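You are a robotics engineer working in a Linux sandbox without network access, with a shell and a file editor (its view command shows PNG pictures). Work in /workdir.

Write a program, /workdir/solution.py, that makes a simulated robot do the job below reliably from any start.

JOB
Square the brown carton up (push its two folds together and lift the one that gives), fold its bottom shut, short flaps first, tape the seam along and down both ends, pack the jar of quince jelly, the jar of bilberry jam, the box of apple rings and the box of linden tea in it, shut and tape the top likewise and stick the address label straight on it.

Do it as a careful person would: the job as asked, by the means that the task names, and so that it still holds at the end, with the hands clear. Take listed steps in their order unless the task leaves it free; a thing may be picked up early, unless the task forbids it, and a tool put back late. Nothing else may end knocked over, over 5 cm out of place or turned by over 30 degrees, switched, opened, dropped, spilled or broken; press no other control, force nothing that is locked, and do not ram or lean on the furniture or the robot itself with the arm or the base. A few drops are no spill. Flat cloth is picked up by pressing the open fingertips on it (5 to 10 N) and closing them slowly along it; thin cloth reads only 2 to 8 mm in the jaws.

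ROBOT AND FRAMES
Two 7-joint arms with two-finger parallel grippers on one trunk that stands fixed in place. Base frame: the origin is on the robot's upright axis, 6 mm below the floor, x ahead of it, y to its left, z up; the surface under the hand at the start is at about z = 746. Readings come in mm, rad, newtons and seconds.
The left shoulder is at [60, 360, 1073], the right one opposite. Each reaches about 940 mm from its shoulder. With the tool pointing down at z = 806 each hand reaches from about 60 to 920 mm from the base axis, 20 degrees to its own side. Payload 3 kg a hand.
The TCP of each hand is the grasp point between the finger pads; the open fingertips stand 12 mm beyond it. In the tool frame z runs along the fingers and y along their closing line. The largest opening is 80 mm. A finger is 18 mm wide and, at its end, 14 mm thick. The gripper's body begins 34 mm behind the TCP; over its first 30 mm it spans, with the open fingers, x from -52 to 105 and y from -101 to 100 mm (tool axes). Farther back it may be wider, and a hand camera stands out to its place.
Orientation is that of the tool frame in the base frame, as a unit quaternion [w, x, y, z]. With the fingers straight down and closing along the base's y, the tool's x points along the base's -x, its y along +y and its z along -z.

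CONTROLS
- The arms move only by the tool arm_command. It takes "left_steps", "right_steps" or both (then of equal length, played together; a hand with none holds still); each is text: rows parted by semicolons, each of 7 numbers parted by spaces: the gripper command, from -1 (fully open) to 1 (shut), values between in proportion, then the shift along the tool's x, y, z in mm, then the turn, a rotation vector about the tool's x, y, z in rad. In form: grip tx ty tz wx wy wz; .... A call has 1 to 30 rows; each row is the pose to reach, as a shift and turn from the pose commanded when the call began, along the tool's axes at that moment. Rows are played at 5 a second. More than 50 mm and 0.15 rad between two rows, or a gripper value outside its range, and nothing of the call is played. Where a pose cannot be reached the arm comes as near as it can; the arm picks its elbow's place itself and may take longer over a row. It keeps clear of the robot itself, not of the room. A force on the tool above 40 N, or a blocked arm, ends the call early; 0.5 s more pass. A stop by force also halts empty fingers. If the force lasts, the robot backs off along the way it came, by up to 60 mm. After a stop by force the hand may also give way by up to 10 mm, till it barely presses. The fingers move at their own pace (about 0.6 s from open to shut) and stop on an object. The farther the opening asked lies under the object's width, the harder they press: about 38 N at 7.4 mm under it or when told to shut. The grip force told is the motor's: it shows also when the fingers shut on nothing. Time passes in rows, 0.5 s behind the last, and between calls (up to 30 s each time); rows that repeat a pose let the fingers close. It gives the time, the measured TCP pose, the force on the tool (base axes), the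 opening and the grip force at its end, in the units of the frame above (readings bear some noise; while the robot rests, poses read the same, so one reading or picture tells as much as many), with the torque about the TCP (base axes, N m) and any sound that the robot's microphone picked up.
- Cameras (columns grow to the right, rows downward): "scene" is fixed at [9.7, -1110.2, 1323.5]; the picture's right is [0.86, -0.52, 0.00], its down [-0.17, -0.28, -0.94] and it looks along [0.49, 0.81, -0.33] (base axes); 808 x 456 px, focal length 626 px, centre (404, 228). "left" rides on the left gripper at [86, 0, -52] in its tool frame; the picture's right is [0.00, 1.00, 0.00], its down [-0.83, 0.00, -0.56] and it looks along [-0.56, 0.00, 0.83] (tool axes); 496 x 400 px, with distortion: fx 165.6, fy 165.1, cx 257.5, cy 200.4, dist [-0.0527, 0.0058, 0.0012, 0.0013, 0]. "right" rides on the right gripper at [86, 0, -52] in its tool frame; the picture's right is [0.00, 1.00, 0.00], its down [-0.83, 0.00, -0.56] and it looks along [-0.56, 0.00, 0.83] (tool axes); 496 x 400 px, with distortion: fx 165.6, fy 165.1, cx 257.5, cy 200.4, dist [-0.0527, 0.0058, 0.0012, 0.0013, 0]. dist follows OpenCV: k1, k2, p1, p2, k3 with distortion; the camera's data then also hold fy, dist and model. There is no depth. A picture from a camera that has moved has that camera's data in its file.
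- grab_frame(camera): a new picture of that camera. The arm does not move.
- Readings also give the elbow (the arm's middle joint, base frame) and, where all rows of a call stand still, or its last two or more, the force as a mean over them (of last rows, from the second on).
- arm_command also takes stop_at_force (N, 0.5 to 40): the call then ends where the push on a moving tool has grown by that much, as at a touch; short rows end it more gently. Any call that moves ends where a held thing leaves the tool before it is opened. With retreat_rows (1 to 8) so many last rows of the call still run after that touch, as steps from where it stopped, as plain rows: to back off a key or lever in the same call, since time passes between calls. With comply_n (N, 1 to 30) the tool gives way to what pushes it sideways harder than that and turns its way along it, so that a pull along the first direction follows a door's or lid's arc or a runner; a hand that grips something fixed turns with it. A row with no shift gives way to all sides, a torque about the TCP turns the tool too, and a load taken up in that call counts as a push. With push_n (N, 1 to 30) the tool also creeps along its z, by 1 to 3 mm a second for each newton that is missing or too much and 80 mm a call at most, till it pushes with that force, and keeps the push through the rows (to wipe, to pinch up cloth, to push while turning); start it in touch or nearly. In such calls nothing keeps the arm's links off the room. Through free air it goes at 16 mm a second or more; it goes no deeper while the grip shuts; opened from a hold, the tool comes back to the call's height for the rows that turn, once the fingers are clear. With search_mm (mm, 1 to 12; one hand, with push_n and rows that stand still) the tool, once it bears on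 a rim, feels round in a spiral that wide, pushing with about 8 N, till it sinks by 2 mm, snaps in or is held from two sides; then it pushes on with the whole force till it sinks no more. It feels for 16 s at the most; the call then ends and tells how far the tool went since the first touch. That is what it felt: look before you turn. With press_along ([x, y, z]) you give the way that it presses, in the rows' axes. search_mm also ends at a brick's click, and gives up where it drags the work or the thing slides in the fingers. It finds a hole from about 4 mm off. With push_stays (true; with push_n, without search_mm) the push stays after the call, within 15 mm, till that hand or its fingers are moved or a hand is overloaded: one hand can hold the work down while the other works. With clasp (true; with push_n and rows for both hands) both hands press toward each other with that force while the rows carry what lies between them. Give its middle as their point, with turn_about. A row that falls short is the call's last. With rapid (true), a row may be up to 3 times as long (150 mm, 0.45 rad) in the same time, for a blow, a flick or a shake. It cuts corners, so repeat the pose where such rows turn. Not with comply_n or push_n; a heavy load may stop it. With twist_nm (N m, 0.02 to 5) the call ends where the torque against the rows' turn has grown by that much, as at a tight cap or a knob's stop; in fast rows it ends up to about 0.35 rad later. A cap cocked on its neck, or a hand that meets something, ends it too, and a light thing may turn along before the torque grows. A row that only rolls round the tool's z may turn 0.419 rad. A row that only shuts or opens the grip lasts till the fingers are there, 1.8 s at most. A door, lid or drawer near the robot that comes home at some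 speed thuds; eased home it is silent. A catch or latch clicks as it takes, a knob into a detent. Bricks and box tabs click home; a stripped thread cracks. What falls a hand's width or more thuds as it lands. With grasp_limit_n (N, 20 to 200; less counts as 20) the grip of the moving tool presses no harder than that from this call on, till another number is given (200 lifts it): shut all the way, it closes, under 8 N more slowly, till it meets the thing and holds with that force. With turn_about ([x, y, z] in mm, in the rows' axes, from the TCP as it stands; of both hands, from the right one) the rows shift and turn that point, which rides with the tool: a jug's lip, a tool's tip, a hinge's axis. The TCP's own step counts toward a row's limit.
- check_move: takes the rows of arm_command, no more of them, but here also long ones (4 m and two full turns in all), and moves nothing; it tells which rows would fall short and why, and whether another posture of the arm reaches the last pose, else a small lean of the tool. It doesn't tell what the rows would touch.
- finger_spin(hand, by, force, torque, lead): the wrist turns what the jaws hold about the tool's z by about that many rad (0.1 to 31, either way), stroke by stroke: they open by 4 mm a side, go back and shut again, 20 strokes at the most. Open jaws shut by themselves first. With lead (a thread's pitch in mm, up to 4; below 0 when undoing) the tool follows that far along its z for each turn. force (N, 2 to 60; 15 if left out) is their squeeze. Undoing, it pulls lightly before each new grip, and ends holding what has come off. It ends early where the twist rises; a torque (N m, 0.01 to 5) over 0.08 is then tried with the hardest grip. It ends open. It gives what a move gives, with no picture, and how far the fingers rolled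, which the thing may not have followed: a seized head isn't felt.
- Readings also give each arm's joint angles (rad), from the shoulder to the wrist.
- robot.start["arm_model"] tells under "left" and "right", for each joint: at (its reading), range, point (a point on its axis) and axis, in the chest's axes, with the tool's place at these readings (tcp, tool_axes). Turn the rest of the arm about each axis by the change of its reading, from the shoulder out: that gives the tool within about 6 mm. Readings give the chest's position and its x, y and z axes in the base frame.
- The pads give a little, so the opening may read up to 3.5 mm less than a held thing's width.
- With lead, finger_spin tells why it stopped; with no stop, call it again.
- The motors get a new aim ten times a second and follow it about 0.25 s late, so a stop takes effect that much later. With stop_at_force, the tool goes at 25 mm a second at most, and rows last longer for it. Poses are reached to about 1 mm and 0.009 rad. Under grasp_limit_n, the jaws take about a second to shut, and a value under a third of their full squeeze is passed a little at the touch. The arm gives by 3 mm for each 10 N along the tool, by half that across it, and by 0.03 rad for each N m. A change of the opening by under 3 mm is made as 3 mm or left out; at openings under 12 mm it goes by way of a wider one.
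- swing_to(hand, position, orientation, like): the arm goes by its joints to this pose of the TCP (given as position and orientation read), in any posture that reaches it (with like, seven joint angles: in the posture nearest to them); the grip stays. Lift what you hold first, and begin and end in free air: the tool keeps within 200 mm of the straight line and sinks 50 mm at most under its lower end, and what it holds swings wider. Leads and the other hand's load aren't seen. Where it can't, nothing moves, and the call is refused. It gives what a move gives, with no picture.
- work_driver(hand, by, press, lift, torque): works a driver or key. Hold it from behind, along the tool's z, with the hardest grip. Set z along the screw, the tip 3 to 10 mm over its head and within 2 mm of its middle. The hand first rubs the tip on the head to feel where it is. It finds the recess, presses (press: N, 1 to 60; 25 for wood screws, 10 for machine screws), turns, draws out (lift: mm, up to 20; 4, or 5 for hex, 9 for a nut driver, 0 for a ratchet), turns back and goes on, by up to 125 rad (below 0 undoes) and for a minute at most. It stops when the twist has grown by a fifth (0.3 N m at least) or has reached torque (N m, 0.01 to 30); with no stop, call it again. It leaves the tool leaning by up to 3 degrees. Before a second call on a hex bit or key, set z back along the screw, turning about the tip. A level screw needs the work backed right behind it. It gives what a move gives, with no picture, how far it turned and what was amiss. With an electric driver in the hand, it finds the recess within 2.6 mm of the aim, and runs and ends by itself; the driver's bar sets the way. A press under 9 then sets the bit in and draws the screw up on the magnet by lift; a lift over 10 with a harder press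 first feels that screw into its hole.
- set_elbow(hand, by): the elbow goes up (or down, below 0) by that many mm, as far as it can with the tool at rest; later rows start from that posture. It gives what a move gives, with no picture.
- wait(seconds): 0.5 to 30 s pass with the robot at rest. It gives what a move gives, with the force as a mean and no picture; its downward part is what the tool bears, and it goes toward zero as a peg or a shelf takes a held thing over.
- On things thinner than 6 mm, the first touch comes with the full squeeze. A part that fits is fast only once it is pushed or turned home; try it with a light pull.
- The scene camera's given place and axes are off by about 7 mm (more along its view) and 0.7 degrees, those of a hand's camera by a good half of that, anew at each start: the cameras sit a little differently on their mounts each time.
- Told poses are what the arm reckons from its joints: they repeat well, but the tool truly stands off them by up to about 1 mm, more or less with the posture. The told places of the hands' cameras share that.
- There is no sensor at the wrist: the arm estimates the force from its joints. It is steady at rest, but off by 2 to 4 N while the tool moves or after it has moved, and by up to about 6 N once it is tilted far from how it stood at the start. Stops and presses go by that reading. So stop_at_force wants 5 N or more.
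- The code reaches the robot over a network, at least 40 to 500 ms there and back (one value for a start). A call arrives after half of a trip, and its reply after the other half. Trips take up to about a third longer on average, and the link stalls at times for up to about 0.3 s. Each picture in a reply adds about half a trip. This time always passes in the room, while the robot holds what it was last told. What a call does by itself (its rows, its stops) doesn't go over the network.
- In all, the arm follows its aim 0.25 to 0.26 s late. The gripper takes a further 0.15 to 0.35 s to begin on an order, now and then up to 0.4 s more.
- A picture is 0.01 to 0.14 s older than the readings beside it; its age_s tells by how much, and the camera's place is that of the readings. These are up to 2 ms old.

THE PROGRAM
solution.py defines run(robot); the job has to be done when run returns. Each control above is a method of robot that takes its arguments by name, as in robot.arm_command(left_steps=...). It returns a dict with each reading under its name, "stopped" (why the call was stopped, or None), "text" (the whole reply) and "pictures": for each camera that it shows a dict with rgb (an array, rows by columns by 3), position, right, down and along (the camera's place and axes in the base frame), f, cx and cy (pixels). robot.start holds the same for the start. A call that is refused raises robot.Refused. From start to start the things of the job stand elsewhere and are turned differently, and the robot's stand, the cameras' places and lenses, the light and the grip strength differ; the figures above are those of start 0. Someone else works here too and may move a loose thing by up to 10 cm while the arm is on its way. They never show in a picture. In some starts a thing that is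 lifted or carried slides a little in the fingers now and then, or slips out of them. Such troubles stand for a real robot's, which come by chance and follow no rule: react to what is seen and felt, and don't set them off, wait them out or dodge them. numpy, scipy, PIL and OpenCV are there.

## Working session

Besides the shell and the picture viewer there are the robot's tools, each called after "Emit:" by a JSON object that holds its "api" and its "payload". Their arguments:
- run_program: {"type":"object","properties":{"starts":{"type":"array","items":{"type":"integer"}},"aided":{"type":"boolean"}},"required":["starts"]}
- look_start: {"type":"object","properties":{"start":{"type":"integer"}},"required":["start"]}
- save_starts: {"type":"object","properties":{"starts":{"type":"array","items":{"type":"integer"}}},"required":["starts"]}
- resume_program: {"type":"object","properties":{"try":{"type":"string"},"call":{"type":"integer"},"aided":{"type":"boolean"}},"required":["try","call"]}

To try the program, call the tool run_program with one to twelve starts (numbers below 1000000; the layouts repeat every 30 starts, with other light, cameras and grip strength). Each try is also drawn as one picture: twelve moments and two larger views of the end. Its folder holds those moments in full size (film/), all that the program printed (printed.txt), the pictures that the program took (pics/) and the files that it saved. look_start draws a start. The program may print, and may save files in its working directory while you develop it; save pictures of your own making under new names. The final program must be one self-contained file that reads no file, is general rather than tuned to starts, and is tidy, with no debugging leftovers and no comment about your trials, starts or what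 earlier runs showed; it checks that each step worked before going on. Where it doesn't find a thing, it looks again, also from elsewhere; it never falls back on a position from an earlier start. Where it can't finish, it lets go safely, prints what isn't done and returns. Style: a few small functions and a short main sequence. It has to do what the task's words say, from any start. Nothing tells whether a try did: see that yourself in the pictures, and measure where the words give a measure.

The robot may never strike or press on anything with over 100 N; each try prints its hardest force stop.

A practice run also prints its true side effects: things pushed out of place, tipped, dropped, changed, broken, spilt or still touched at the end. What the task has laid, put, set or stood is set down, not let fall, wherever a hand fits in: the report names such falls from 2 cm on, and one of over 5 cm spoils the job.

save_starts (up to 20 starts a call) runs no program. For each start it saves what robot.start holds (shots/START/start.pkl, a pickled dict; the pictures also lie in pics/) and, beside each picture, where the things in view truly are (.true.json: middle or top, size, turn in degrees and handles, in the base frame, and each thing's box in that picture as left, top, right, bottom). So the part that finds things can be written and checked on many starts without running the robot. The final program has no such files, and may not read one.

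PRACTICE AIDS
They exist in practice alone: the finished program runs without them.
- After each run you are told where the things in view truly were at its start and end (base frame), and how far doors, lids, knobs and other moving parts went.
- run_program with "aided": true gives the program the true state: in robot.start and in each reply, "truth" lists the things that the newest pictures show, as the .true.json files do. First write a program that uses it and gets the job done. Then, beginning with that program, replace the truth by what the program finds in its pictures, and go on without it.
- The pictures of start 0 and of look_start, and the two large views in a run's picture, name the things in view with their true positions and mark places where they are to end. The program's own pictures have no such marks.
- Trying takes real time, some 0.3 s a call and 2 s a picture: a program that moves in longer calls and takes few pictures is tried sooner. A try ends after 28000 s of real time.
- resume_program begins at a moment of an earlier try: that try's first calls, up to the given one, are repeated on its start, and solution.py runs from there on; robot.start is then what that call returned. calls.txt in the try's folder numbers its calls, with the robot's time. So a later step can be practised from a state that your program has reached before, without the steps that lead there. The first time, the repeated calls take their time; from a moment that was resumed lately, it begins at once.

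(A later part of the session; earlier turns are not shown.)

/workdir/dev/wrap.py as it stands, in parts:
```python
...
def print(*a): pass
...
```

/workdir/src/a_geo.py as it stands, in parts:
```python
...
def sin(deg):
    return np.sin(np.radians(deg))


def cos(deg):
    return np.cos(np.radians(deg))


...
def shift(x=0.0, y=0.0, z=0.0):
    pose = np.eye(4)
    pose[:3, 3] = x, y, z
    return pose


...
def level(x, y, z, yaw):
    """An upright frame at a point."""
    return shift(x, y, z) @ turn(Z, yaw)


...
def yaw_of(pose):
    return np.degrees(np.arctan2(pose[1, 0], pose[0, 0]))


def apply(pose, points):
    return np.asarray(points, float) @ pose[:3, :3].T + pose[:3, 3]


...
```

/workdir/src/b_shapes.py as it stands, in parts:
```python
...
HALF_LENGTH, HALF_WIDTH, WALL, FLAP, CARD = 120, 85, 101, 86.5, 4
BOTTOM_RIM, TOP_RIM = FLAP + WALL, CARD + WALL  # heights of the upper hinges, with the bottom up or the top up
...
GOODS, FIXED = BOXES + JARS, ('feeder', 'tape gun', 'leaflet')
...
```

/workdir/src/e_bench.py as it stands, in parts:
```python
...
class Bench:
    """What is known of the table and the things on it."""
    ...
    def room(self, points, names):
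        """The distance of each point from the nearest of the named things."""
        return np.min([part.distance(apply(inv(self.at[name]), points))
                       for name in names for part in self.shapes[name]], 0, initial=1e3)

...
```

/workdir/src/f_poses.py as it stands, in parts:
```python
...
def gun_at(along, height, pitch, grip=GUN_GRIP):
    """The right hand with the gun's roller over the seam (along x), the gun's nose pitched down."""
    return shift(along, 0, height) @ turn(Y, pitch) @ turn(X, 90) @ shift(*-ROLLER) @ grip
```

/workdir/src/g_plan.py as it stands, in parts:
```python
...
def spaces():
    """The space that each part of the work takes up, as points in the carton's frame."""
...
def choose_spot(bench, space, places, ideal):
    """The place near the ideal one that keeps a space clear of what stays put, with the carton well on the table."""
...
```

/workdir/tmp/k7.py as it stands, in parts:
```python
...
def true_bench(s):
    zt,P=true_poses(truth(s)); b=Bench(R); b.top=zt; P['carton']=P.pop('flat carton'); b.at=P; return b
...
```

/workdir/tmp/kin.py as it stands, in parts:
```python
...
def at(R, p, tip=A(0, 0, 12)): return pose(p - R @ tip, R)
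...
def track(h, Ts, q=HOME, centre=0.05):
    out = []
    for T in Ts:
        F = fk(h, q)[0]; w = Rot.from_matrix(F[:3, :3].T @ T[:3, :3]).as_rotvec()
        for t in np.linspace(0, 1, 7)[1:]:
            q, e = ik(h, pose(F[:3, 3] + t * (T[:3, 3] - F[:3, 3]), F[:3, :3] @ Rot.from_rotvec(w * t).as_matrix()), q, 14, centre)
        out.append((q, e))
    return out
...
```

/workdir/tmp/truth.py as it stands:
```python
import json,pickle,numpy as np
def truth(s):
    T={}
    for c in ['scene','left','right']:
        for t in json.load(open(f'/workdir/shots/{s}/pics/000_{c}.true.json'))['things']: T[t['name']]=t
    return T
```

```bash
cd /workdir && cat lg.sh b.sh sm.sh; W=230 ./lg.sh 074_start21 tape_bottom | head -70
```

```text
#!/bin/bash
# ./lg.sh RUNPREFIX FROMSTEP [grep -v pattern]
for D in /workdir/runs/$1*; do echo "#### $(basename $D)"; sed -n "/^===== $2/,\$p" $D/log.txt | sed -z 's/ *\n      pic/ | p/g' | grep -vE "${3:-NOTHING}" | sed -E 's/^(\[[0-9]+\]) [0-9]+s ([a-z_]+>)*/\1 /; s/-0([,)])/0\1/g; s/ e\(-?[01],-?[01],-?[01]\) F\(-?[0-5],-?[0-5],-?[0-5]\)//g; s/lb=(89|90) rb=(88|89|90) //; s/fb=(88|89|90) bb=(88|89|90) /B /; s/lt=(89|90) rt=(88|89|90) /S /; s/ft=(88|89|90) bt=(88|89|90) /T /;s/in_place/see/' | tr -s ' ' | cut -c1-${W:-250}; done
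#!/bin/bash
# [WATCH=a,b] ./b.sh [LAST|-] [RUNPREFIXES(comma) STEP [AS]]
cd /workdir
{ cat src/*.py; echo "WATCH = [w for w in '$WATCH'.split(',') if w]"; L=${1:--}; [ "$L" = - ] && echo "LAST = None" || echo "LAST = '$L'"
cat dev/wrap.py
python3 - "$2" "$3" "$4" <<'PY'
import sys, glob, json
S = []
for p in filter(None, sys.argv[1].split(',')):
    for f in sorted(glob.glob('runs/%s*/state_%s.json' % (p, sys.argv[2]))):
        s = json.load(open(f)); s['step'] = sys.argv[3] or s['step']; S.append(s); print('resume', f.split('/')[1], s['calls'], file=sys.stderr)
print("STATES = json.loads('''%s''')" % json.dumps(S))
PY
} > solution.py
python3 -m py_compile solution.py
#!/bin/bash
# ./sm.sh N : summary of the last N runs
for D in $(ls -d /workdir/runs/* | tail -$1); do echo "#### $(basename $D) $(grep '^=====' $D/log.txt | awk '{printf "%s@%s ", $2, $4}') t=$(grep '^=====' $D/log.txt | tail -1 | awk '{print $6}')"; grep -E '^(FAILED|CRASH|RETRY|CHECK)|False|## [^h]' $D/log.txt | grep -vE 'CHECK tape 1.0 1.0 1.0|CHECK gun 0.[45]|CHECK label 0.[5-9].*,-?[01].[0-9]\)|feel:square_up:[0-9]+ +## left hand out|False.*flat' | sed -E 's/^(\[[0-9]+\]) [0-9]+s ([a-z_]+>)*/\1 /' | tr -s ' ' | cut -c1-${W:-230} | tail -${T:-6}; done
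#### 074_start21
===== tape_bottom call 191 t 350.9
 [196] see carton True (.60,.57) (500.1,-23.7,-1.4) true lb=88 rb=88 fb=36 bb=32 w=88 c(499.0,-23.0,870.0) yaw-1
[197] travel:1168 L(584,62,1028) g0 R(416,-114,1031) g0 
[198] slide_shut:1169 L(585,60,1029) g0 R(414,-112,1031) g0 
 [200] see carton True (.53,.58) (498.9,-22.8,-1.1) true lb=88 rb=88 fb=36 bb=32 w=88 c(499.0,-23.0,870.0) yaw-1
[201] slide_shut:1172 L(544,63,975) g0 R(454,-113,977) g0 
[202] slide_shut:1173 L(529,63,936) e(0,0,2) F(0,2,7) g0 R(469,-113,938) e(0,0,2) F(0,-1,8) g0 
[203] bear:1174 L(529,62,934) e(0,0,3) F(0,3,8) g0 R(469,-113,936) e(1,0,3) F(0,-2,10) g0 
[204] bear:1174 L(530,62,934) e(0,0,4) F(1,3,10) g0 R(469,-113,936) e(1,0,4) F(0,-3,13) g0 
[205] slide_shut:1175 L(409,107,934) e(1,1,4) F(4,6,11) g0 R(592,80,936) e(0,-1,4) F(-5,-8,9) g0 
[206] slide_shut:1178 L(401,144,992) g0 R(598,43,995) g0 
[207] slide_shut:1179 L(537,206,1028) g0 R(460,-24,1031) g0 
 [212] see carton True (.66,.66) (499.0,91.1,99.8) true fb=52 bb=52 w=88 c(498.0,93.0,870.0) yaw-79
[213] travel:1093 L(499,291,1071) g80 R(499,-109,1071) g80 
 [215] see carton True (.50,.51) (496.9,91.5,101.6) true fb=52 bb=52 w=88 c(498.0,93.0,870.0) yaw-79
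[219] travel:948 R(484,-464,842) g80 
 [220] see tape gun True (.50,.51) (508.0,-446.3,0.5) true (510,-445,762,0,0)
[221] travel:929 R(467,-464,803) g42 
 [222] see tape gun True (.23,.22) (510.9,-444.5,1.1) true (510,-445,762,0,0)
[223] feel:488 R(469,-462,758) g42 
[224] grip:935 R(469,-462,758) g30 
[225] close_in:936 R(485,-462,758) g30 
[226] grip:937 R(486,-462,758) g22 
[227] carry:977 R(485,-462,857) g22 
[228] travel:1208 L(468,85,1204) g80 R(486,-462,1059) g22 
[229] <lambda>>lay_tape>gun_grip:1209 R(720,142,1168) e(0,1,0) F(-1,-2,-6) g22 
CHECK gun 0.475 [ -1.1 -0. 28.3 141.4 -51.5 25.9] [-1.1 -0.7 27.2] 21.7
[231] <lambda>>lay_tape:1227 L(428,78,1016) g80 
[232] <lambda>>lay_tape:1228 L(429,77,962) g80 
[233] <lambda>>lay_tape:1229 L(429,77,937) e(1,-1,5) F(0,2,13) g79 
[234] <lambda>>lay_tape>run_gun:1224 R(706,138,1038) e(0,0,1) F(-1,0,-6) g22 
[235] <genexpr>>run_gun:1224 R(690,135,1038) e(1,1,1) F(7,0,-7) g22 
[236] <genexpr>>run_gun:1224 R(688,134,1038) e(1,0,1) F(6,0,-7) g22 
[237] <genexpr>>run_gun:1224 R(686,134,1039) e(1,0,1) F(6,1,-6) g22 ## heard: rip
[239] <lambda>>lay_tape>run_gun:1224 R(605,117,1103) e(1,0,3) F(3,0,3) g22 ## heard: rip, rip
[240] <lambda>>lay_tape:1238 L(484,153,961) g80 
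[241] <lambda>>lay_tape:1239 L(484,152,937) e(0,-1,6) F(-5,-2,17) g80 
[243] <lambda>>lay_tape>run_gun:1224 R(294,54,1075) e(0,0,2) F(1,2,0) g22 ## heard: rip, rip, rip, rip
[245] <lambda>>lay_tape>run_gun:1224 R(210,37,982) e(-2,0,0) F(-6,-2,-6) g22 
[246] <lambda>>lay_tape>bear:1242 R(212,37,983) e(-1,0,1) F(-6,-2,-7) g22 
[247] <lambda>>lay_tape>bear:1242 R(214,38,982) e(-1,0,0) F(-7,-2,-7) g23 
[248] <lambda>>lay_tape>bear:1242 R(215,38,982) e(-2,0,0) F(-7,-2,-6) g23 
[249] <lambda>>lay_tape>bear:1242 R(217,39,982) e(-1,0,0) F(-6,-2,-6) g23 ## heard: rip
[250] <lambda>>lay_tape>bear:1242 R(219,39,982) e(-1,0,0) F(-5,0,-6) g24 
[251] <lambda>>lay_tape>bear:1242 R(222,40,982) e(-1,0,0) F(-5,-1,-6) g24 
[252] <lambda>>lay_tape>bear:1242 R(224,39,982) e(-1,0,0) F(-5,0,-6) g24 
[253] <lambda>>lay_tape>bear:1242 R(226,41,982) e(-1,1,0) F(-6,-1,-6) g24 
[254] travel:963 R(338,-175,1062) e(0,0,0) F(-1,0,-6) g24 ## right hand out of reach, approached as far as the arm can: row 9 (row 9: joint 5, 6 at its end (1 is at the shoulder); short by 40.0 mm and 0.105 rad) | heard: snap
 q [[0.827, -0.052, -0.463, 2.581, 1.288, 0.579, -2.115], [1.569, -0.981, -1.058, 2.548, 2.848, -0.572, -2.314]]
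RETRY tape_bottom a pose was out of reach
[255] grip:500 L(486,153,937) e(0,0,0) F(0,-1,14) g80 
[256] let_go:501 L(475,198,984) e(-1,0,-6) F(-1,0,-1) g80 
[257] grip:500 R(338,-175,1062) g46 ## heard: thud, thud
[258] let_go:501 R(337,-177,1063) g46 ## right hand out of reach, approached as far as the arm can: row 1 (row 1: joint 5, 6 at its end (1 is at the shoulder); short by 15.0 mm and 0.0 rad)
 q [[0.719, -0.264, -0.475, 2.665, 0.976, 0.618, -1.918], [1.56, -0.99, -1.052, 2.553, 2.843, -0.576, -2.313]]
[259] travel:1453 L(475,198,1020) g80 R(337,-176,1065) g46 ## right hand out of reach, approached as far as the arm can: row 1 (row 1: joint 5, 6 at its end (1 is at the shoulder); short by 7.0 mm and 0.0 rad)
 q [[0.67, -0.349, -0.435, 2.658, 0.845, 0.658, -1.778], [1.56, -0.997, -1.049, 2.553, 2.843, -0.574, -2.313]]
 [266] see carton True (.68,.70) (496.9,97.3,100.0) true B bt=2 w=88 c(497.5,97.5,870.0) yaw-79
[267] travel:1093 L(497,297,1071) g80 R(497,-103,1071) g46 
 [269] see carton True (.63,.61) (496.7,96.5,102.0) true B bt=2 w=88 c(497.5,97.5,870.0) yaw-79
[273] travel:948 R(486,-462,842) g80 
 [274] see tape gun False (.00,.15) (510.9,-444.5,1.1) true None
 [279] see tape gun False (.00,.24) (510.9,-444.5,1.1) true None
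 [300] see tape gun False (.00,.12) (510.9,-444.5,1.1) true None
RETRY tape_bottom the tape gun is not to be seen
[301] grip:500 L(600,144,1098) g80 
[302] let_go:501 L(600,144,1168) g80 
[303] grip:500 R(600,-144,1098) g80 
[304] let_go:501 R(600,-144,1168) g80 
```

```bash
cd /workdir && W=260 ./lg.sh 074_start15 tape_bottom | head -40; echo; W=260 ./lg.sh 074_start16 tape_bottom | head -40
```

```text
#### 074_start15
===== tape_bottom call 184 t 442.9
 [189] see carton True (.63,.61) (569.3,-11.1,-2.2) true lb=88 rb=88 fb=36 bb=33 w=88 c(567.5,-12.5,877.0) yaw-2
[190] travel:1168 L(653,74,1036) g0 R(485,-102,1039) g0 
[191] slide_shut:1169 L(656,71,1036) g0 R(483,-99,1039) g0 
 [193] see carton True (.53,.55) (567.5,-11.7,-2.3) true lb=88 rb=88 fb=36 bb=33 w=88 c(567.5,-12.5,877.0) yaw-2
[194] slide_shut:1172 L(614,73,983) g0 R(520,-101,985) g0 
[195] slide_shut:1173 L(600,73,944) e(1,0,2) F(0,2,6) g0 R(535,-101,946) e(0,0,2) F(-1,1,1) g0 
[196] bear:1174 L(600,73,942) e(1,0,3) F(1,2,8) g0 R(536,-101,944) e(0,0,3) F(-1,0,2) g0 
[197] bear:1174 L(601,73,942) e(1,0,4) F(1,2,9) g0 R(536,-101,944) e(1,0,4) F(-1,1,5) g0 
[198] slide_shut:1175 L(479,102,942) e(1,1,4) F(2,2,8) g0 R(659,57,944) e(1,-1,4) F(1,-6,2) g0 
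[199] slide_shut:1178 L(474,139,1000) g0 R(662,21,1003) g0 
[200] slide_shut:1179 L(608,192,1036) g0 R(526,-37,1039) g0 
 [205] see carton True (.56,.55) (567.1,76.8,94.1) true fb=52 bb=52 w=88 c(565.5,78.0,877.0) yaw-86
[206] travel:1093 L(567,276,1079) g80 R(567,-123,1079) g80 
 [208] see carton True (.46,.47) (562.3,77.5,94.0) true fb=52 bb=52 w=88 c(565.5,78.0,877.0) yaw-86
[212] travel:948 R(652,-499,851) g80 
 [213] see tape gun True (.50,.51) (674.8,-474.5,16.5) true (673,-475,770,16,0)
[214] travel:929 R(639,-503,810) g42 
 [215] see tape gun True (.31,.31) (673.3,-473.9,17.1) true (673,-475,770,16,0)
[216] feel:488 R(638,-502,766) g42 
[217] grip:935 R(638,-502,766) g30 
[218] close_in:936 R(654,-498,765) g30 
[219] grip:937 R(654,-498,765) g22 
[220] carry:977 R(653,-498,865) e(0,0,0) F(-1,-1,-7) g22 
[221] travel:1208 L(532,75,1212) g80 R(653,-498,1065) e(0,0,0) F(-1,-2,-6) g22 
[222] <lambda>>lay_tape>gun_grip:1209 R(787,88,1177) e(0,0,0) F(1,-1,-6) g22 ## right hand out of reach, approached as far as the arm can: row 21 (row 21: the arm is stretched; short by 10.0 mm and 0.017 rad)
 q [[0.075, -0.354, 0.494, 2.248, -0.387, 0.675, 0.899], [0.33, 1.141, 0.059, 0.408, 1.255, 1.344, 1.817]]
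[223] travel:963 R(650,-501,811) e(-4,-3,5) F(-1,-1,-7) g22 
[224] feel:488 R(650,-501,771) e(-3,-4,6) F(1,-1,-7) g22 
[225] grip:500 R(650,-501,771) e(-3,-3,6) F(-1,-2,-4) g44 
[226] let_go:501 R(633,-506,839) e(-3,-3,6) F(0,-2,-5) g44 
RETRY tape_bottom a pose was out of reach
[227] grip:500 L(532,75,1212) g80 
[228] let_go:501 L(488,72,1266) g80 
[229] grip:500 R(633,-506,839) e(-3,-3,6) F(-1,-2,-3) g66 
[230] let_go:501 R(616,-510,907) e(-3,-2,6) F(1,-1,-4) g66 
 [238] see carton True (.51,.52) (567.1,76.6,94.1) true fb=52 bb=52 w=88 c(565.5,78.0,877.0) yaw-86
[239] travel:1093 L(567,276,1079) g80 R(567,-123,1079) g80 
 [241] see carton True (.48,.48) (562.4,77.7,94.2) true fb=52 bb=52 w=88 c(565.5,78.0,877.0) yaw-86

#### 074_start16
===== tape_bottom call 190 t 379.5
 [195] see carton True (.61,.65) (597.4,33.5,-2.4) true fb=36 bb=32 w=88 c(596.0,34.5,877.0) yaw-3
[196] travel:1168 L(682,119,1037) g0 R(513,-56,1039) g0 
[197] slide_shut:1169 L(684,116,1037) g0 R(510,-54,1039) g0 
 [199] see carton True (.49,.47) (596.3,34.1,-2.8) true fb=36 bb=32 w=88 c(596.5,34.5,877.0) yaw-3
[200] slide_shut:1172 L(644,118,983) g0 R(548,-54,985) g0 
[201] slide_shut:1173 L(630,118,944) e(0,0,2) F(1,1,5) g0 R(563,-55,946) e(0,0,2) F(-1,1,7) g0 
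[202] bear:1174 L(630,118,942) e(1,0,3) F(1,0,6) g0 R(564,-55,944) e(1,0,3) F(0,1,7) g0 
[203] bear:1174 L(630,118,942) e(1,0,4) F(0,1,8) g0 R(564,-55,944) e(1,0,4) F(0,0,10) g0 
[204] slide_shut:1175 L(532,48,942) e(1,1,4) F(2,2,5) g0 R(705,-19,944) e(0,-2,4) F(-3,-4,11) g0 
[205] slide_shut:1178 L(532,84,1001) g0 R(704,-55,1003) g0 
[206] slide_shut:1179 L(660,125,1036) g0 R(572,-101,1039) g0 
 [211] see carton True (.51,.48) (615.4,13.0,88.2) true fb=52 bb=52 w=88 c(614.0,14.5,877.0) yaw88
[212] travel:1093 L(615,213,1079) g80 R(616,-187,1079) g80 
 [214] see carton True (.46,.47) (615.0,12.9,87.4) true fb=52 bb=52 w=88 c(614.0,14.5,877.0) yaw88
[218] travel:948 R(711,-528,850) g80 
 [219] see tape gun True (.55,.53) (737.2,-509.3,-1.1) true (739,-509,770,-1,0)
[220] travel:929 R(695,-526,810) g42 
 [221] see tape gun True (.24,.25) (739.2,-507.0,0.0) true (739,-509,770,-1,0)
[222] feel:488 R(698,-525,769) e(1,-1,4) F(-2,0,10) g42 
[223] grip:935 R(698,-525,769) e(1,-1,4) F(-2,0,10) g30 
[224] close_in:936 R(713,-525,770) e(-1,-1,4) F(-5,0,9) g30 
[225] grip:937 R(714,-525,770) e(1,-1,5) F(-2,3,9) g22 
[226] carry:977 R(712,-524,865) g22 
[227] travel:1208 L(585,14,1212) g80 R(713,-524,1065) g22 
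[228] <lambda>>lay_tape>gun_grip:1209 R(836,-7,1179) g22 ## right hand out of reach, approached as far as the arm can: row 20 (row 20: the arm is stretched; short by 16.0 mm and 0.017 rad)
 q [[0.201, -0.093, 0.424, 2.016, -0.529, 0.677, 0.916], [0.199, 1.117, 0.073, 0.442, 1.239, 1.342, 1.799]]
[229] travel:963 R(712,-526,807) e(-2,-1,2) F(0,1,-3) g22 
[230] feel:488 R(712,-526,770) g22 ## stopped in row 2 (right hand): the force on the tool changed by as much as was asked; the commanded pose now lies on the row's line, as far along as the tool got
 q [[0.201, -0.093, 0.424, 2.016, -0.531, 0.677, 0.918], [-0.834, 0.899, 0.564, 1.813, -0.906, 0.4, 0.318]]
[231] grip:500 R(712,-525,770) g44 
[232] let_go:501 R(694,-525,837) g44 
RETRY tape_bottom a pose was out of reach
[233] grip:500 L(585,14,1212) g80 
[234] let_go:501 L(540,16,1266) g80 
[235] grip:500 R(694,-525,837) g66 
[236] let_go:501 R(676,-524,905) g66 
 [244] see carton True (.48,.48) (615.6,13.0,88.3) true fb=52 bb=52 w=88 c(614.0,14.5,877.0) yaw88
[245] travel:1093 L(616,213,1079) g80 R(616,-187,1079) g80 
```

```bash
cd /workdir && for D in runs/074_* runs/073_*; do echo "## $D"; grep -E "CHECK gun|lay_tape>bear:1242|CHECK tape" -B0 $D/log.txt | sed -E 's/^(\[[0-9]+\]) [0-9]+s ([a-z_<>]+>)*/\1 /' | tr -s ' ' | cut -c1-110; done 2>/dev/null | head -150
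```

```text
## runs/074_start14
CHECK gun 0.434375 [ -3.6 -0. 29.5 138.9 -51.5 31.4] [-2. 0.2 29.4] 40.6
--
CHECK tape 1.0 1.0 1.0
--
CHECK gun 0.5375 [ -1.9 -0. 29.3 140.6 -51.5 31.5] [-1.4 0.3 28.6] 41.1
--
CHECK tape 1.0 1.0 1.0
## runs/074_start15
## runs/074_start16
## runs/074_start17
CHECK gun 0.5375 [ -1.7 -0. 28.2 140.8 -51.5 28.8] [-1.6 0.7 28.1] 37.9
--
CHECK tape 1.0 1.0 1.0
--
CHECK gun 0.509375 [ -1.2 -0. 29.8 141.3 -51.5 31.1] [-0.8 -0.2 30.1] 37.9
--
[486] bear:1242 R(223,58,901) e(-3,-0,-1) F(-7,-1,-3) g22 
--
CHECK tape 1.0 1.0 1.0
## runs/074_start2
CHECK gun 0.525 [ -0.6 -0. 29.7 141.9 -51.5 30.6] [-1.2 0.5 29.9] 41.9
--
CHECK tape 1.0 1.0 1.0
--
CHECK gun 0.490625 [ -1.7 -0. 28.8 140.8 -51.5 29.1] [-1.4 0.2 29.3] 42.1
--
[568] bear:1242 R(284,6,914) e(-3,-0,-1) F(2,0,1) g22 
--
CHECK tape 1.0 1.0 1.0
## runs/074_start20
CHECK gun 0.496875 [ -2. -0. 29.9 140.5 -51.5 28.7] [-1.1 0.5 29.5] 24.4
--
[243] bear:1242 R(182,54,977) e(-2,-0,-1) F(-5,-4,-3) g22 E(131,473,1371) 
--
CHECK tape 1.0 1.0 1.0
--
CHECK gun 0.45625 [ -1.5 -0. 28.2 141. -51.5 28.1] [-1.2 0.4 30. ] 23.7
--
CHECK tape 1.0 1.0 1.0
## runs/074_start21
CHECK gun 0.475 [ -1.1 -0. 28.3 141.4 -51.5 25.9] [-1.1 -0.7 27.2] 21.7
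--
[246] bear:1242 R(212,37,983) e(-1,-0,1) F(-6,-2,-7) g22 
[247] bear:1242 R(214,38,982) e(-1,0,0) F(-7,-2,-7) g23 
[248] bear:1242 R(215,38,982) e(-2,0,0) F(-7,-2,-6) g23 
[249] bear:1242 R(217,39,982) e(-1,0,-0) F(-6,-2,-6) g23 ## heard: rip
[250] bear:1242 R(219,39,982) e(-1,-0,-0) F(-5,-0,-6) g24 
[251] bear:1242 R(222,40,982) e(-1,0,0) F(-5,-1,-6) g24 
[252] bear:1242 R(224,39,982) e(-1,-0,-0) F(-5,-0,-6) g24 
[253] bear:1242 R(226,41,982) e(-1,1,0) F(-6,-1,-6) g24 
## runs/074_start25
CHECK gun 0.465625 [ -1.4 -0. 29.8 141.1 -51.5 30. ] [-1.5 0.1 30.1] 39.2
--
[231] bear:1242 R(239,49,991) e(-2,0,-1) F(-8,1,-1) g22 
[232] bear:1242 R(240,49,992) e(-3,-1,-1) F(-8,1,-2) g22 
--
CHECK tape 1.0 1.0 1.0
--
CHECK gun 0.525 [ -2.1 -0. 30.7 140.4 -51.5 30.9] [-0.9 0.8 29.9] 39.4
--
CHECK tape 1.0 1.0 1.0
## runs/074_start53
CHECK gun 0.490625 [ -2.1 -0. 28.8 140.4 -51.5 28.9] [-0.8 0.7 30. ] 40.4
--
CHECK tape 1.0 1.0 1.0
--
CHECK gun 0.515625 [ -2.8 0. 29. 139.7 -51.5 28.9] [-0.7 0.7 29.3] 39.8
--
[473] bear:1242 R(198,52,908) e(-3,-1,-1) F(-8,-4,-4) g22 
--
CHECK tape 1.0 1.0 1.0
## runs/074_start56
CHECK gun 0.5125 [ -1.7 -0. 29.3 140.8 -51.5 30.5] [-0.7 -0.1 29. ] 41.3
--
CHECK tape 1.0 1.0 1.0
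--
CHECK gun 0.3875 [ -1.7 -0. 30. 140.8 -51.5 31.9] [-1.6 0.7 29. ] 40.9
--
[472] bear:1242 R(224,35,903) e(-3,-1,-1) F(-6,0,-6) g22 
--
CHECK tape 1.0 1.0 1.0
## runs/073_start48
```

```bash
cd /workdir && cat tmp/k7.py; echo ------; cat tmp/k10.py; echo -----; cat tmp/env.py; echo ----; cat kin.py 2>/dev/null || cat tmp/kin.py; cat ed.py
```

```text
from env import *
from truth import truth
class R: start={h+k:v for h in SIDE for k,v in (('_position',[0,0,0]),('_orientation',[1,0,0,0]))}
def true_bench(s):
    zt,P=true_poses(truth(s)); b=Bench(R); b.top=zt; P['carton']=P.pop('flat carton'); b.at=P; return b
if __name__=='__main__':
  sp=spaces()['taping']
  for s in range(30):
    b=true_bench(s); o=[]
    for lim4,lim5 in ((2.97,2.68),(3.0,2.76)):
      best=[]
      for x,y,yaw in grid(range(430,561,10),range(40,171,10),range(4,21,2)):
        if 2.92-.0013*(x-510)-.0028*(y-100)+.0115*(yaw-10)>lim4 or 2.62-.0035*(x-510)+.002*(y-100)-.043*(yaw-10)>lim5: continue
        r=b.room(apply(level(x,y,b.top,yaw),sp),[n for n in FIXED if n in b.at]).min(); best.append((min(r,25)-norm((x-510,y-100,6*(yaw-10)))/40,r,x,y,yaw))
      o.append('%4.0f (%d,%d,%d)'%max(best)[1:])
    print(s,'feeder',b.at['feeder'][:2,3],'leaf',b.at.get('leaflet',np.eye(4))[:2,3].round(),*o)
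------
import kin
from env import *
def lp(hand,lean):
    across,height=on_flap(HALF_WIDTH,92,68)
    return turn(Z,90+90*SIDE[hand])@tips((-across,-85,height),aim('right',lean,90),9,-12)
print(kin.RNG.T)
for goal in ((426,144,105),(510,75,98),(590,10,88)):
  for H in (105,188):
    for h,lean in (('left',15),('left',0),('left',-6),('right',15),('right',22)):
        a,b=level(450,-10,735+H,0),level(*goal[:2],735+H,goal[2])
        out=kin.track(h,[between(a,b,t)@lp(h,lean) for t in np.linspace(0,1,5)])
        q=np.array([o[0] for o in out]); print(goal,H,h,lean,'q4 %.2f..%.2f'%(q[:,3].min(),q[:,3].max()),'q6 %.2f'%q[:,5].min(),'e %.3f'%max(o[1] for o in out)) if H==105 or h=='right' and lean==22 else 0
-----
import glob,json,time,sys
exec(''.join(open(f).read() for f in sorted(glob.glob('/workdir/src/*.py'))))
np.set_printoptions(precision=1,suppress=True,linewidth=200)
def load(f):
    p=json.load(open(f[:-4]+'.json')); p['rgb']=cv2.imread(f)[...,::-1].copy(); return p
def handpics(D): return sorted([f for f in glob.glob(D+'/pics/*.png') if 'scene' not in f],key=lambda f:int(f.split('/')[-1].split('_')[0]))
def hand_of(f): return 'left' if 'left' in f else 'right'
def true_poses(T):
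    zt=min(t['foot_top_z'][0] for t in T.values() if 'foot_top_z' in t); P={}
    for n,m,dy,dx in(('apple rings','box of apple rings',90,0),('linden tea','box of linden tea',90,0),('quince jelly','jar of quince jelly',0,0),('bilberry jam','jar of bilberry jam',0,0),('feeder','address label',90,0),('tape gun','blue tape gun',0,0),('leaflet','leaflet',90,-96)):
        if m in T: P[n]=level(*T[m]['centre'][:2],zt,T[m]['yaw']+dy)@shift(dx)
    ci=T['brown carton inside']; P['flat carton']=level(*ci['top'][:2],zt,ci['yaw']+90)@shift(44.5,-85)
    return zt,P
----
import numpy as np, pickle
from scipy.spatial.transform import Rotation as Rot
from scipy.optimize import minimize
np.set_printoptions(precision=2, suppress=True, linewidth=200)
A = lambda *v: np.array(v, float)
X, Y, Z = np.eye(3)
def unit(v): v = np.asarray(v, float); return v / np.linalg.norm(v)
def rot(axis, deg): return Rot.from_rotvec(unit(axis) * np.radians(deg)).as_matrix()
def tool(z, x):
    z = unit(z); x = unit(np.asarray(x, float) - z * (z @ np.asarray(x, float)))
    return np.column_stack([x, np.cross(z, x), z])
DOWN = tool(-Z, -X)
def pose(p, R):
    T = np.eye(4); T[:3, :3] = R; T[:3, 3] = p; return T
def at(R, p, tip=A(0, 0, 12)): return pose(p - R @ tip, R)
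M = pickle.load(open('/workdir/shots/5/start.pkl', 'rb'))['arm_model']
RNG = np.array(M['left']['range'])
def rod(a, t):
    K = np.array([[0, -a[2], a[1]], [a[2], 0, -a[0]], [-a[1], a[0], 0]]); return np.eye(3) + np.sin(t) * K + (1 - np.cos(t)) * K @ K
def fk(h, q):
    m = M[h]; R = np.eye(3); t = A(0, 0, 1073.1); P = []; Ax = []
    for a, p, q0, qi in zip(m['axis'], m['point'], m['at'], q):
        a = unit(a); p = A(*p); P.append(R @ p + t); Ax.append(R @ a)
        r = rod(a, qi - q0); t = t + R @ (p - r @ p); R = R @ r
    T = pose(R @ m['tcp'] + t, R @ np.array(m['tool_axes']).T)
    P = np.array(P); Ax = np.array(Ax)
    return T, P, np.vstack([np.cross(Ax, T[:3, 3] - P).T / 300, Ax.T])
def ik(h, T, q, n=60, centre=0.0):
    q = np.array(q, float)
    for i in range(n):
        F, P, J = fk(h, q)
        e = np.r_[(T[:3, 3] - F[:3, 3]) / 300, Rot.from_matrix(T[:3, :3] @ F[:3, :3].T).as_rotvec()]
        if np.linalg.norm(e) < 1e-4 and not centre: break
        Jp = J.T @ np.linalg.inv(J @ J.T + 1e-3 * np.eye(6))
        push = np.exp(-(q - RNG[:, 0]) / .2) - np.exp(-(RNG[:, 1] - q) / .2)
        d = Jp @ e + (np.eye(7) - np.linalg.pinv(J) @ J) @ push * (centre if i < n - 8 else 0)
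        q = np.clip(q + d / max(1, np.abs(d).max() / .3), *RNG.T)
    return q, np.linalg.norm(e)
def margin(q): return np.minimum(q - RNG[:, 0], RNG[:, 1] - q)
HOME = A(0.3, 0, 0, 2.2, 0, 0.95, 0.3)
def track(h, Ts, q=HOME, centre=0.05):
    out = []
    for T in Ts:
        F = fk(h, q)[0]; w = Rot.from_matrix(F[:3, :3].T @ T[:3, :3]).as_rotvec()
        for t in np.linspace(0, 1, 7)[1:]:
            q, e = ik(h, pose(F[:3, 3] + t * (T[:3, 3] - F[:3, 3]), F[:3, :3] @ Rot.from_rotvec(w * t).as_matrix()), q, 14, centre)
        out.append((q, e))
    return out
def show(name, h, Ts, q=HOME):
    for q, e in track(h, Ts if isinstance(Ts, list) else [Ts], q):
        P = fk(h, q)[1]
        print(name, h[0], 'e%.3f' % e, 'm%.2f@%d' % (margin(q).min(), margin(q).argmin() + 1), q, 'elb', P[3].round(), 'wr', P[5].round())
    return q
import glob,re
def sub(a,b,files=None):
    hits=[f for f in (files or glob.glob('/workdir/src/*.py')+['/workdir/dev/wrap.py']) if a in open(f).read()]
    assert len(hits)==1 and open(hits[0]).read().count(a)==1,('not unique',hits,a[:70])
    s=open(hits[0]).read(); open(hits[0],'w').write(s.replace(a,b))
def fn(name,new,indent=''):
    """replace (or delete) a whole def"""
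    pat=re.compile(r'^%sdef %s\(.*?(?=^ {0,%d}\S|\Z)'%(indent,name,len(indent)),re.S|re.M)
    hits=[f for f in glob.glob('/workdir/src/*.py') if pat.search(open(f).read())]
    assert len(hits)==1,(name,hits)
    s=open(hits[0]).read(); m=pat.search(s); tail=m.group(0)[len(m.group(0).rstrip('\n')):]
    open(hits[0],'w').write(s[:m.start()]+(new.strip('\n')+tail if new.strip() else '')+s[m.end():])
def meth(name,new): fn(name,new,'    ')
```

```bash
cd /workdir && cat src/a_geo.py src/b_shapes.py
```

```text
"""Erect a flat carton, tape its bottom, pack it, tape its top and label it.

Lengths are in mm, angles in degrees, and poses are 4 x 4 matrices in the base frame.
"""
import itertools
from contextlib import suppress

import cv2
import numpy as np
from numpy.linalg import inv, norm
from scipy.optimize import least_squares
from scipy.spatial import ConvexHull, KDTree
from scipy.spatial.transform import Rotation

# ------------------------------------------------------------------ geometry

X, Y, Z = np.eye(3)
SIDE = {'left': 1, 'right': -1}


def sin(deg):
    return np.sin(np.radians(deg))


def cos(deg):
    return np.cos(np.radians(deg))


def wrap(deg, period=360):
    return (deg + period / 2) % period - period / 2


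def shift(x=0.0, y=0.0, z=0.0):
    pose = np.eye(4)
    pose[:3, 3] = x, y, z
    return pose


def turn(axis, deg):
    pose = np.eye(4)
    pose[:3, :3] = Rotation.from_rotvec(np.radians(deg) * np.asarray(axis)).as_matrix()
    return pose


def level(x, y, z, yaw):
    """An upright frame at a point."""
    return shift(x, y, z) @ turn(Z, yaw)


def above(pose, height):
    return shift(z=height) @ pose


def yaw_of(pose):
    return np.degrees(np.arctan2(pose[1, 0], pose[0, 0]))


def apply(pose, points):
    return np.asarray(points, float) @ pose[:3, :3].T + pose[:3, 3]


def step(start, end):
    """The shift and the rotation vector (rad) from one pose to another, in the axes of the first."""
    change = inv(start) @ end
    return change[:3, 3], Rotation.from_matrix(change[:3, :3]).as_rotvec()


def between(start, end, part):
    move, spin = step(start, end)
    return start @ shift(*move * part) @ turn(spin, np.degrees(part))


def apart(a, b, lever=100):
    """How far two poses differ, with a turn counted at the given lever."""
    move, spin = step(a, b)
    return norm(move) + lever * norm(spin)


def grid(*axes):
    """All combinations of the given coordinates, one point a row."""
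    return np.array(list(itertools.product(*axes)), float)


def disc(x, y, radius, *heights):
    return np.array([(x + radius * cos(a), y + radius * sin(a), z) for z in heights for a in range(0, 360, 15)])


# ------------------------------------------------------------------ what things look like

# log(R/G), log(G/B) and log brightness, relative to the gripper's white shell
COLOURS = {'table': (-.21, -.15, -.45), 'card': (.23, .41, -.45), 'gold': (.18, .85, -.3), 'white': (0, .03, .1),
           'green': (-.2, .42, -.35), 'black': (-.05, -.04, -1.3), 'blue': (-.48, -.44, -.6), 'tape': (.42, .74, -.5),
           'glare': (.02, .47, .32)}
BROWN, GOLD = ('card', 'tape'), ('gold', 'glare')

HALF_LENGTH, HALF_WIDTH, WALL, FLAP, CARD = 120, 85, 101, 86.5, 4
BOTTOM_RIM, TOP_RIM = FLAP + WALL, CARD + WALL  # heights of the upper hinges, with the bottom up or the top up


class Part:
    """A convex piece of a thing, in a frame that stands on the table."""

    def __init__(self, colours, corners):
        self.colours, self.corners = colours, corners
        self.faces = np.unique(ConvexHull(corners).equations.round(3), axis=0)

    def distance(self, points):
        return (points @ self.faces[:, :3].T + self.faces[:, 3]).max(-1)


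def block(colours, depth, width, low, high):
    return Part(colours, grid((-depth / 2, depth / 2), (-width / 2, width / 2), (low, high)))


def posed(parts, pose):
    return [Part(part.colours, apply(pose, part.corners)) for part in parts]


def jar(lid, filling=()):
    return [Part((), disc(0, 0, 26, 0, 48)), Part(filling, disc(0, 0, 23, 4, 42)), Part(lid, disc(0, 0, 22, 52, 62))]


def box(colours, depth, width, height):
    return [block(colours, depth, width, 0, height), block(('white',), .76 * depth, .66 * width, height - 1, height)]


def skewed(part, across, angle):
    """The carton's shape where it stands out of square by an angle."""
    lever = (part.corners - part.corners.mean(0)) @ across
    return [Part(part.colours, part.corners - np.outer(lever, Y) * sin(angle))]


SHAPES = {
    'feeder': [block((), 114, 76, 0, 75), Part(('black',), grid((-33, 85), (-60, 60), (0, 72))),
               block(('white',), 114, 76, 74, 75)],
    'tape gun': [Part(('blue',), grid((-153, -20), (-27.5, -5.5), (14, 44))), Part(BROWN, disc(38, 9.5, 53, 5, 53)),
                 Part(('blue',), disc(38, 9.5, 37, 53, 55)), Part(('black', *BROWN), disc(142.5, -51.5, 11, 4, 54))],
    'leaflet': [Part(('white',), np.vstack([grid((0, 3), (-210, 210), (0,)), grid((182,), (-210, 210), (265,))]))],
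    'apple rings': box(('green',), 85, 52, 40),
    'linden tea': box((*GOLD, 'card'), 75, 48, 36),
    'quince jelly': jar(GOLD),
    'bilberry jam': jar(('white',)),
}
FLAT = [Part(BROWN, np.vstack([grid((-134, 134), (202,), (0, 8)), grid((-137, 137), (33, -205.5), (0, 13))]))]
TUBE = [skewed(block(BROWN, 274, 246, 0, 178), Z, angle) for angle in range(0, 16, 3)]
ON_FLAPS = [skewed(block(BROWN, 177, 244, 0, 273), X, angle) for angle in range(0, 16, 3)]
BOTTOM_UP = skewed(block(BROWN, 177, 246, 0, BOTTOM_RIM + 1), X, 2)
OPEN = skewed(block(BROWN, 177, 246, 0, 189), X, -2)
TOP_UP = skewed(block(BROWN, 177, 246, 0, TOP_RIM + 1), X, -2)
LABEL = [block(('white',), 114, 76, -1, 0)]
GUN_ON_EDGE = posed(SHAPES['tape gun'], turn(X, -90))
LEAFLET_FOOT = [Part(('white',), grid((0, 30), (-210, 210), (0, 1)))]
FORMS = [TUBE, ON_FLAPS]
BOXES, JARS = ('apple rings', 'linden tea'), ('quince jelly', 'bilberry jam')
GOODS, FIXED = BOXES + JARS, ('feeder', 'tape gun', 'leaflet')
ON_SIDE = shift(-31, 0, 26) @ turn(Y, 90)
TUMBLED = {
    'apple rings': [[block(('green', 'white'), a, b, 0, c)] for a, b, c in ((85, 52, 40), (85, 40, 52), (52, 40, 85))],
    'linden tea': [[block((*GOLD, 'white'), a, b, 0, c)] for a, b, c in ((75, 48, 36), (75, 36, 48), (48, 36, 75))],
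    'quince jelly': [posed(jar(GOLD, BROWN), ON_SIDE)],
    'bilberry jam': [posed(jar(('white',), ('black',)), ON_SIDE)],
    'tape gun': [],
}


def hand_parts(gap):
    """The corners of the fingers, the body, the camera and the wrist, in the tool's frame."""
    fingers = [np.vstack([grid((-9, 9), (s * gap / 2, s * (gap / 2 + 14)), (12,)),
                          grid((-11, 11), (s * gap / 2, s * (gap / 2 + 26)), (-14, -34))]) for s in (1, -1)]
    return fingers + [grid((-32, 32), (-101, 101), (-34, -100)), grid((-52, -32), (-35, 35), (-40, -100)),
                      grid((66, 105), (-20, 20), (-34, -72)), grid((-50, 50), (-50, 50), (-100, -260))]
```

```bash
cd /workdir/tmp && cat > k11.py <<'E'
from k7 import *
import kin
sp=spaces()['taping']
for s in range(30):
    b=true_bench(s); b.inset=lambda p:200; o=[]
    for rm in (670,650):
        pl=[(60 + r * cos(a), r * sin(a) - 360, a + 54) for r in range(620, rm+1, 10) for a in range(34, 58)]
        b.room0=Bench.room; 
        spot=None
        if 'leaflet' not in b.at: b.at['leaflet']=shift(3000)
        spot=choose_spot(b,sp,pl,(510,90,99)); o.append('%4.0f (%d,%d,%d) r%d'%(b.room(apply(spot,sp),FIXED).min(),*spot[:2,3],yaw_of(spot),np.hypot(spot[0,3]-60,spot[1,3]+360)))
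    print(s,round(b.top),*o)
for r in (650,670,680):
  for a in (35,55):
    top=level(60+r*cos(a),r*sin(a)-360,755+BOTTOM_RIM+CARD,a+54-90)
    o=[]
    for pl in ((165,80,100),(165,80,90),(160,30,100),(150,-50,100),(132,-3,100),(127,12,95)):
        q,e=kin.track('right',[top@shift(y=-170)@gun_at(130,100,85),top@gun_at(*pl)])[-1]; o.append('%s q4 %.2f e%.0f'%(pl,q[3],e*300))
    print(r,a,*o)
E
python3 k11.py
```

```text
Traceback (most recent call last):
  File "/workdir/tmp/k11.py", line 11, in <module>
    spot=choose_spot(b,sp,pl,(510,90,99)); o.append('%4.0f (%d,%d,%d) r%d'%(b.room(apply(spot,sp),FIXED).min(),*spot[:2,3],yaw_of(spot),np.hypot(spot[0,3]-60,spot[1,3]+360)))
  File "<string>", line 832, in choose_spot
  File "<string>", line 829, in cost
  File "<string>", line 581, in room
KeyError: 'tape gun'
```

```bash
cd /workdir/tmp && sed -i "s/        if 'leaflet' not in b.at: b.at\['leaflet'\]=shift(3000)/        for n in FIXED: b.at.setdefault(n,shift(3000))/" k11.py && python3 k11.py
```

```text
0 746   27 (497,93,100) r630   27 (497,93,100) r630
1 740   37 (512,92,99) r640   37 (512,92,99) r640
2 750   23 (441,128,106) r620   23 (441,128,106) r620
3 748   54 (512,92,99) r640   54 (512,92,99) r640
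4 733   24 (415,147,109) r620   24 (415,147,109) r620
5 733  121 (512,92,99) r640  121 (512,92,99) r640
6 739   62 (512,92,99) r640   62 (512,92,99) r640
7 740   25 (482,93,101) r620   25 (482,93,101) r620
8 747   26 (505,85,99) r630   26 (505,85,99) r630
9 749   24 (505,70,98) r620   24 (505,70,98) r620
10 741   24 (512,92,99) r640   24 (512,92,99) r640
11 732   24 (439,143,106) r630   24 (439,143,106) r630
12 731   25 (490,85,100) r620   25 (490,85,100) r620
13 742   24 (512,92,99) r640   24 (512,92,99) r640
14 745   27 (512,92,99) r640   27 (512,92,99) r640
15 741   80 (512,92,99) r640   80 (512,92,99) r640
16 741   27 (505,85,99) r630   27 (505,85,99) r630
17 736   82 (512,92,99) r640   82 (512,92,99) r640
18 745   29 (513,77,98) r630   29 (513,77,98) r630
19 737   37 (512,92,99) r640   37 (512,92,99) r640
20 730   57 (512,92,99) r640   57 (512,92,99) r640
21 733   25 (520,84,98) r640   25 (520,84,98) r640
22 745   26 (505,70,98) r620   26 (505,70,98) r620
23 737   27 (481,108,102) r630   27 (481,108,102) r630
24 745   29 (505,85,99) r630   29 (505,85,99) r630
25 743   52 (512,92,99) r640   52 (512,92,99) r640
26 744   22 (513,62,97) r620   22 (513,62,97) r620
27 734   64 (512,92,99) r640   64 (512,92,99) r640
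28 746   25 (497,93,100) r630   25 (497,93,100) r630
29 740  100 (512,92,99) r640  100 (512,92,99) r640
650 35 (165, 80, 100) q4 0.49 e0 (165, 80, 90) q4 1.03 e0 (160, 30, 100) q4 0.81 e0 (150, -50, 100) q4 1.00 e0 (132, -3, 100) q4 1.11 e0 (127, 12, 95) q4 1.25 e0
650 55 (165, 80, 100) q4 0.51 e0 (165, 80, 90) q4 1.03 e0 (160, 30, 100) q4 0.82 e0 (150, -50, 100) q4 1.00 e0 (132, -3, 100) q4 1.12 e0 (127, 12, 95) q4 1.26 e0
670 35 (165, 80, 100) q4 0.59 e19 (165, 80, 90) q4 0.84 e0 (160, 30, 100) q4 0.34 e5 (150, -50, 100) q4 0.79 e0 (132, -3, 100) q4 0.95 e0 (127, 12, 95) q4 1.13 e0
670 55 (165, 80, 100) q4 0.60 e19 (165, 80, 90) q4 0.84 e0 (160, 30, 100) q4 0.35 e5 (150, -50, 100) q4 0.79 e0 (132, -3, 100) q4 0.96 e0 (127, 12, 95) q4 1.13 e0
680 35 (165, 80, 100) q4 0.25 e28 (165, 80, 90) q4 0.69 e0 (160, 30, 100) q4 0.66 e14 (150, -50, 100) q4 0.61 e0 (132, -3, 100) q4 0.85 e0 (127, 12, 95) q4 1.05 e0
680 55 (165, 80, 100) q4 0.26 e29 (165, 80, 90) q4 0.70 e0 (160, 30, 100) q4 0.67 e14 (150, -50, 100) q4 0.62 e0 (132, -3, 100) q4 0.85 e0 (127, 12, 95) q4 1.05 e0
```

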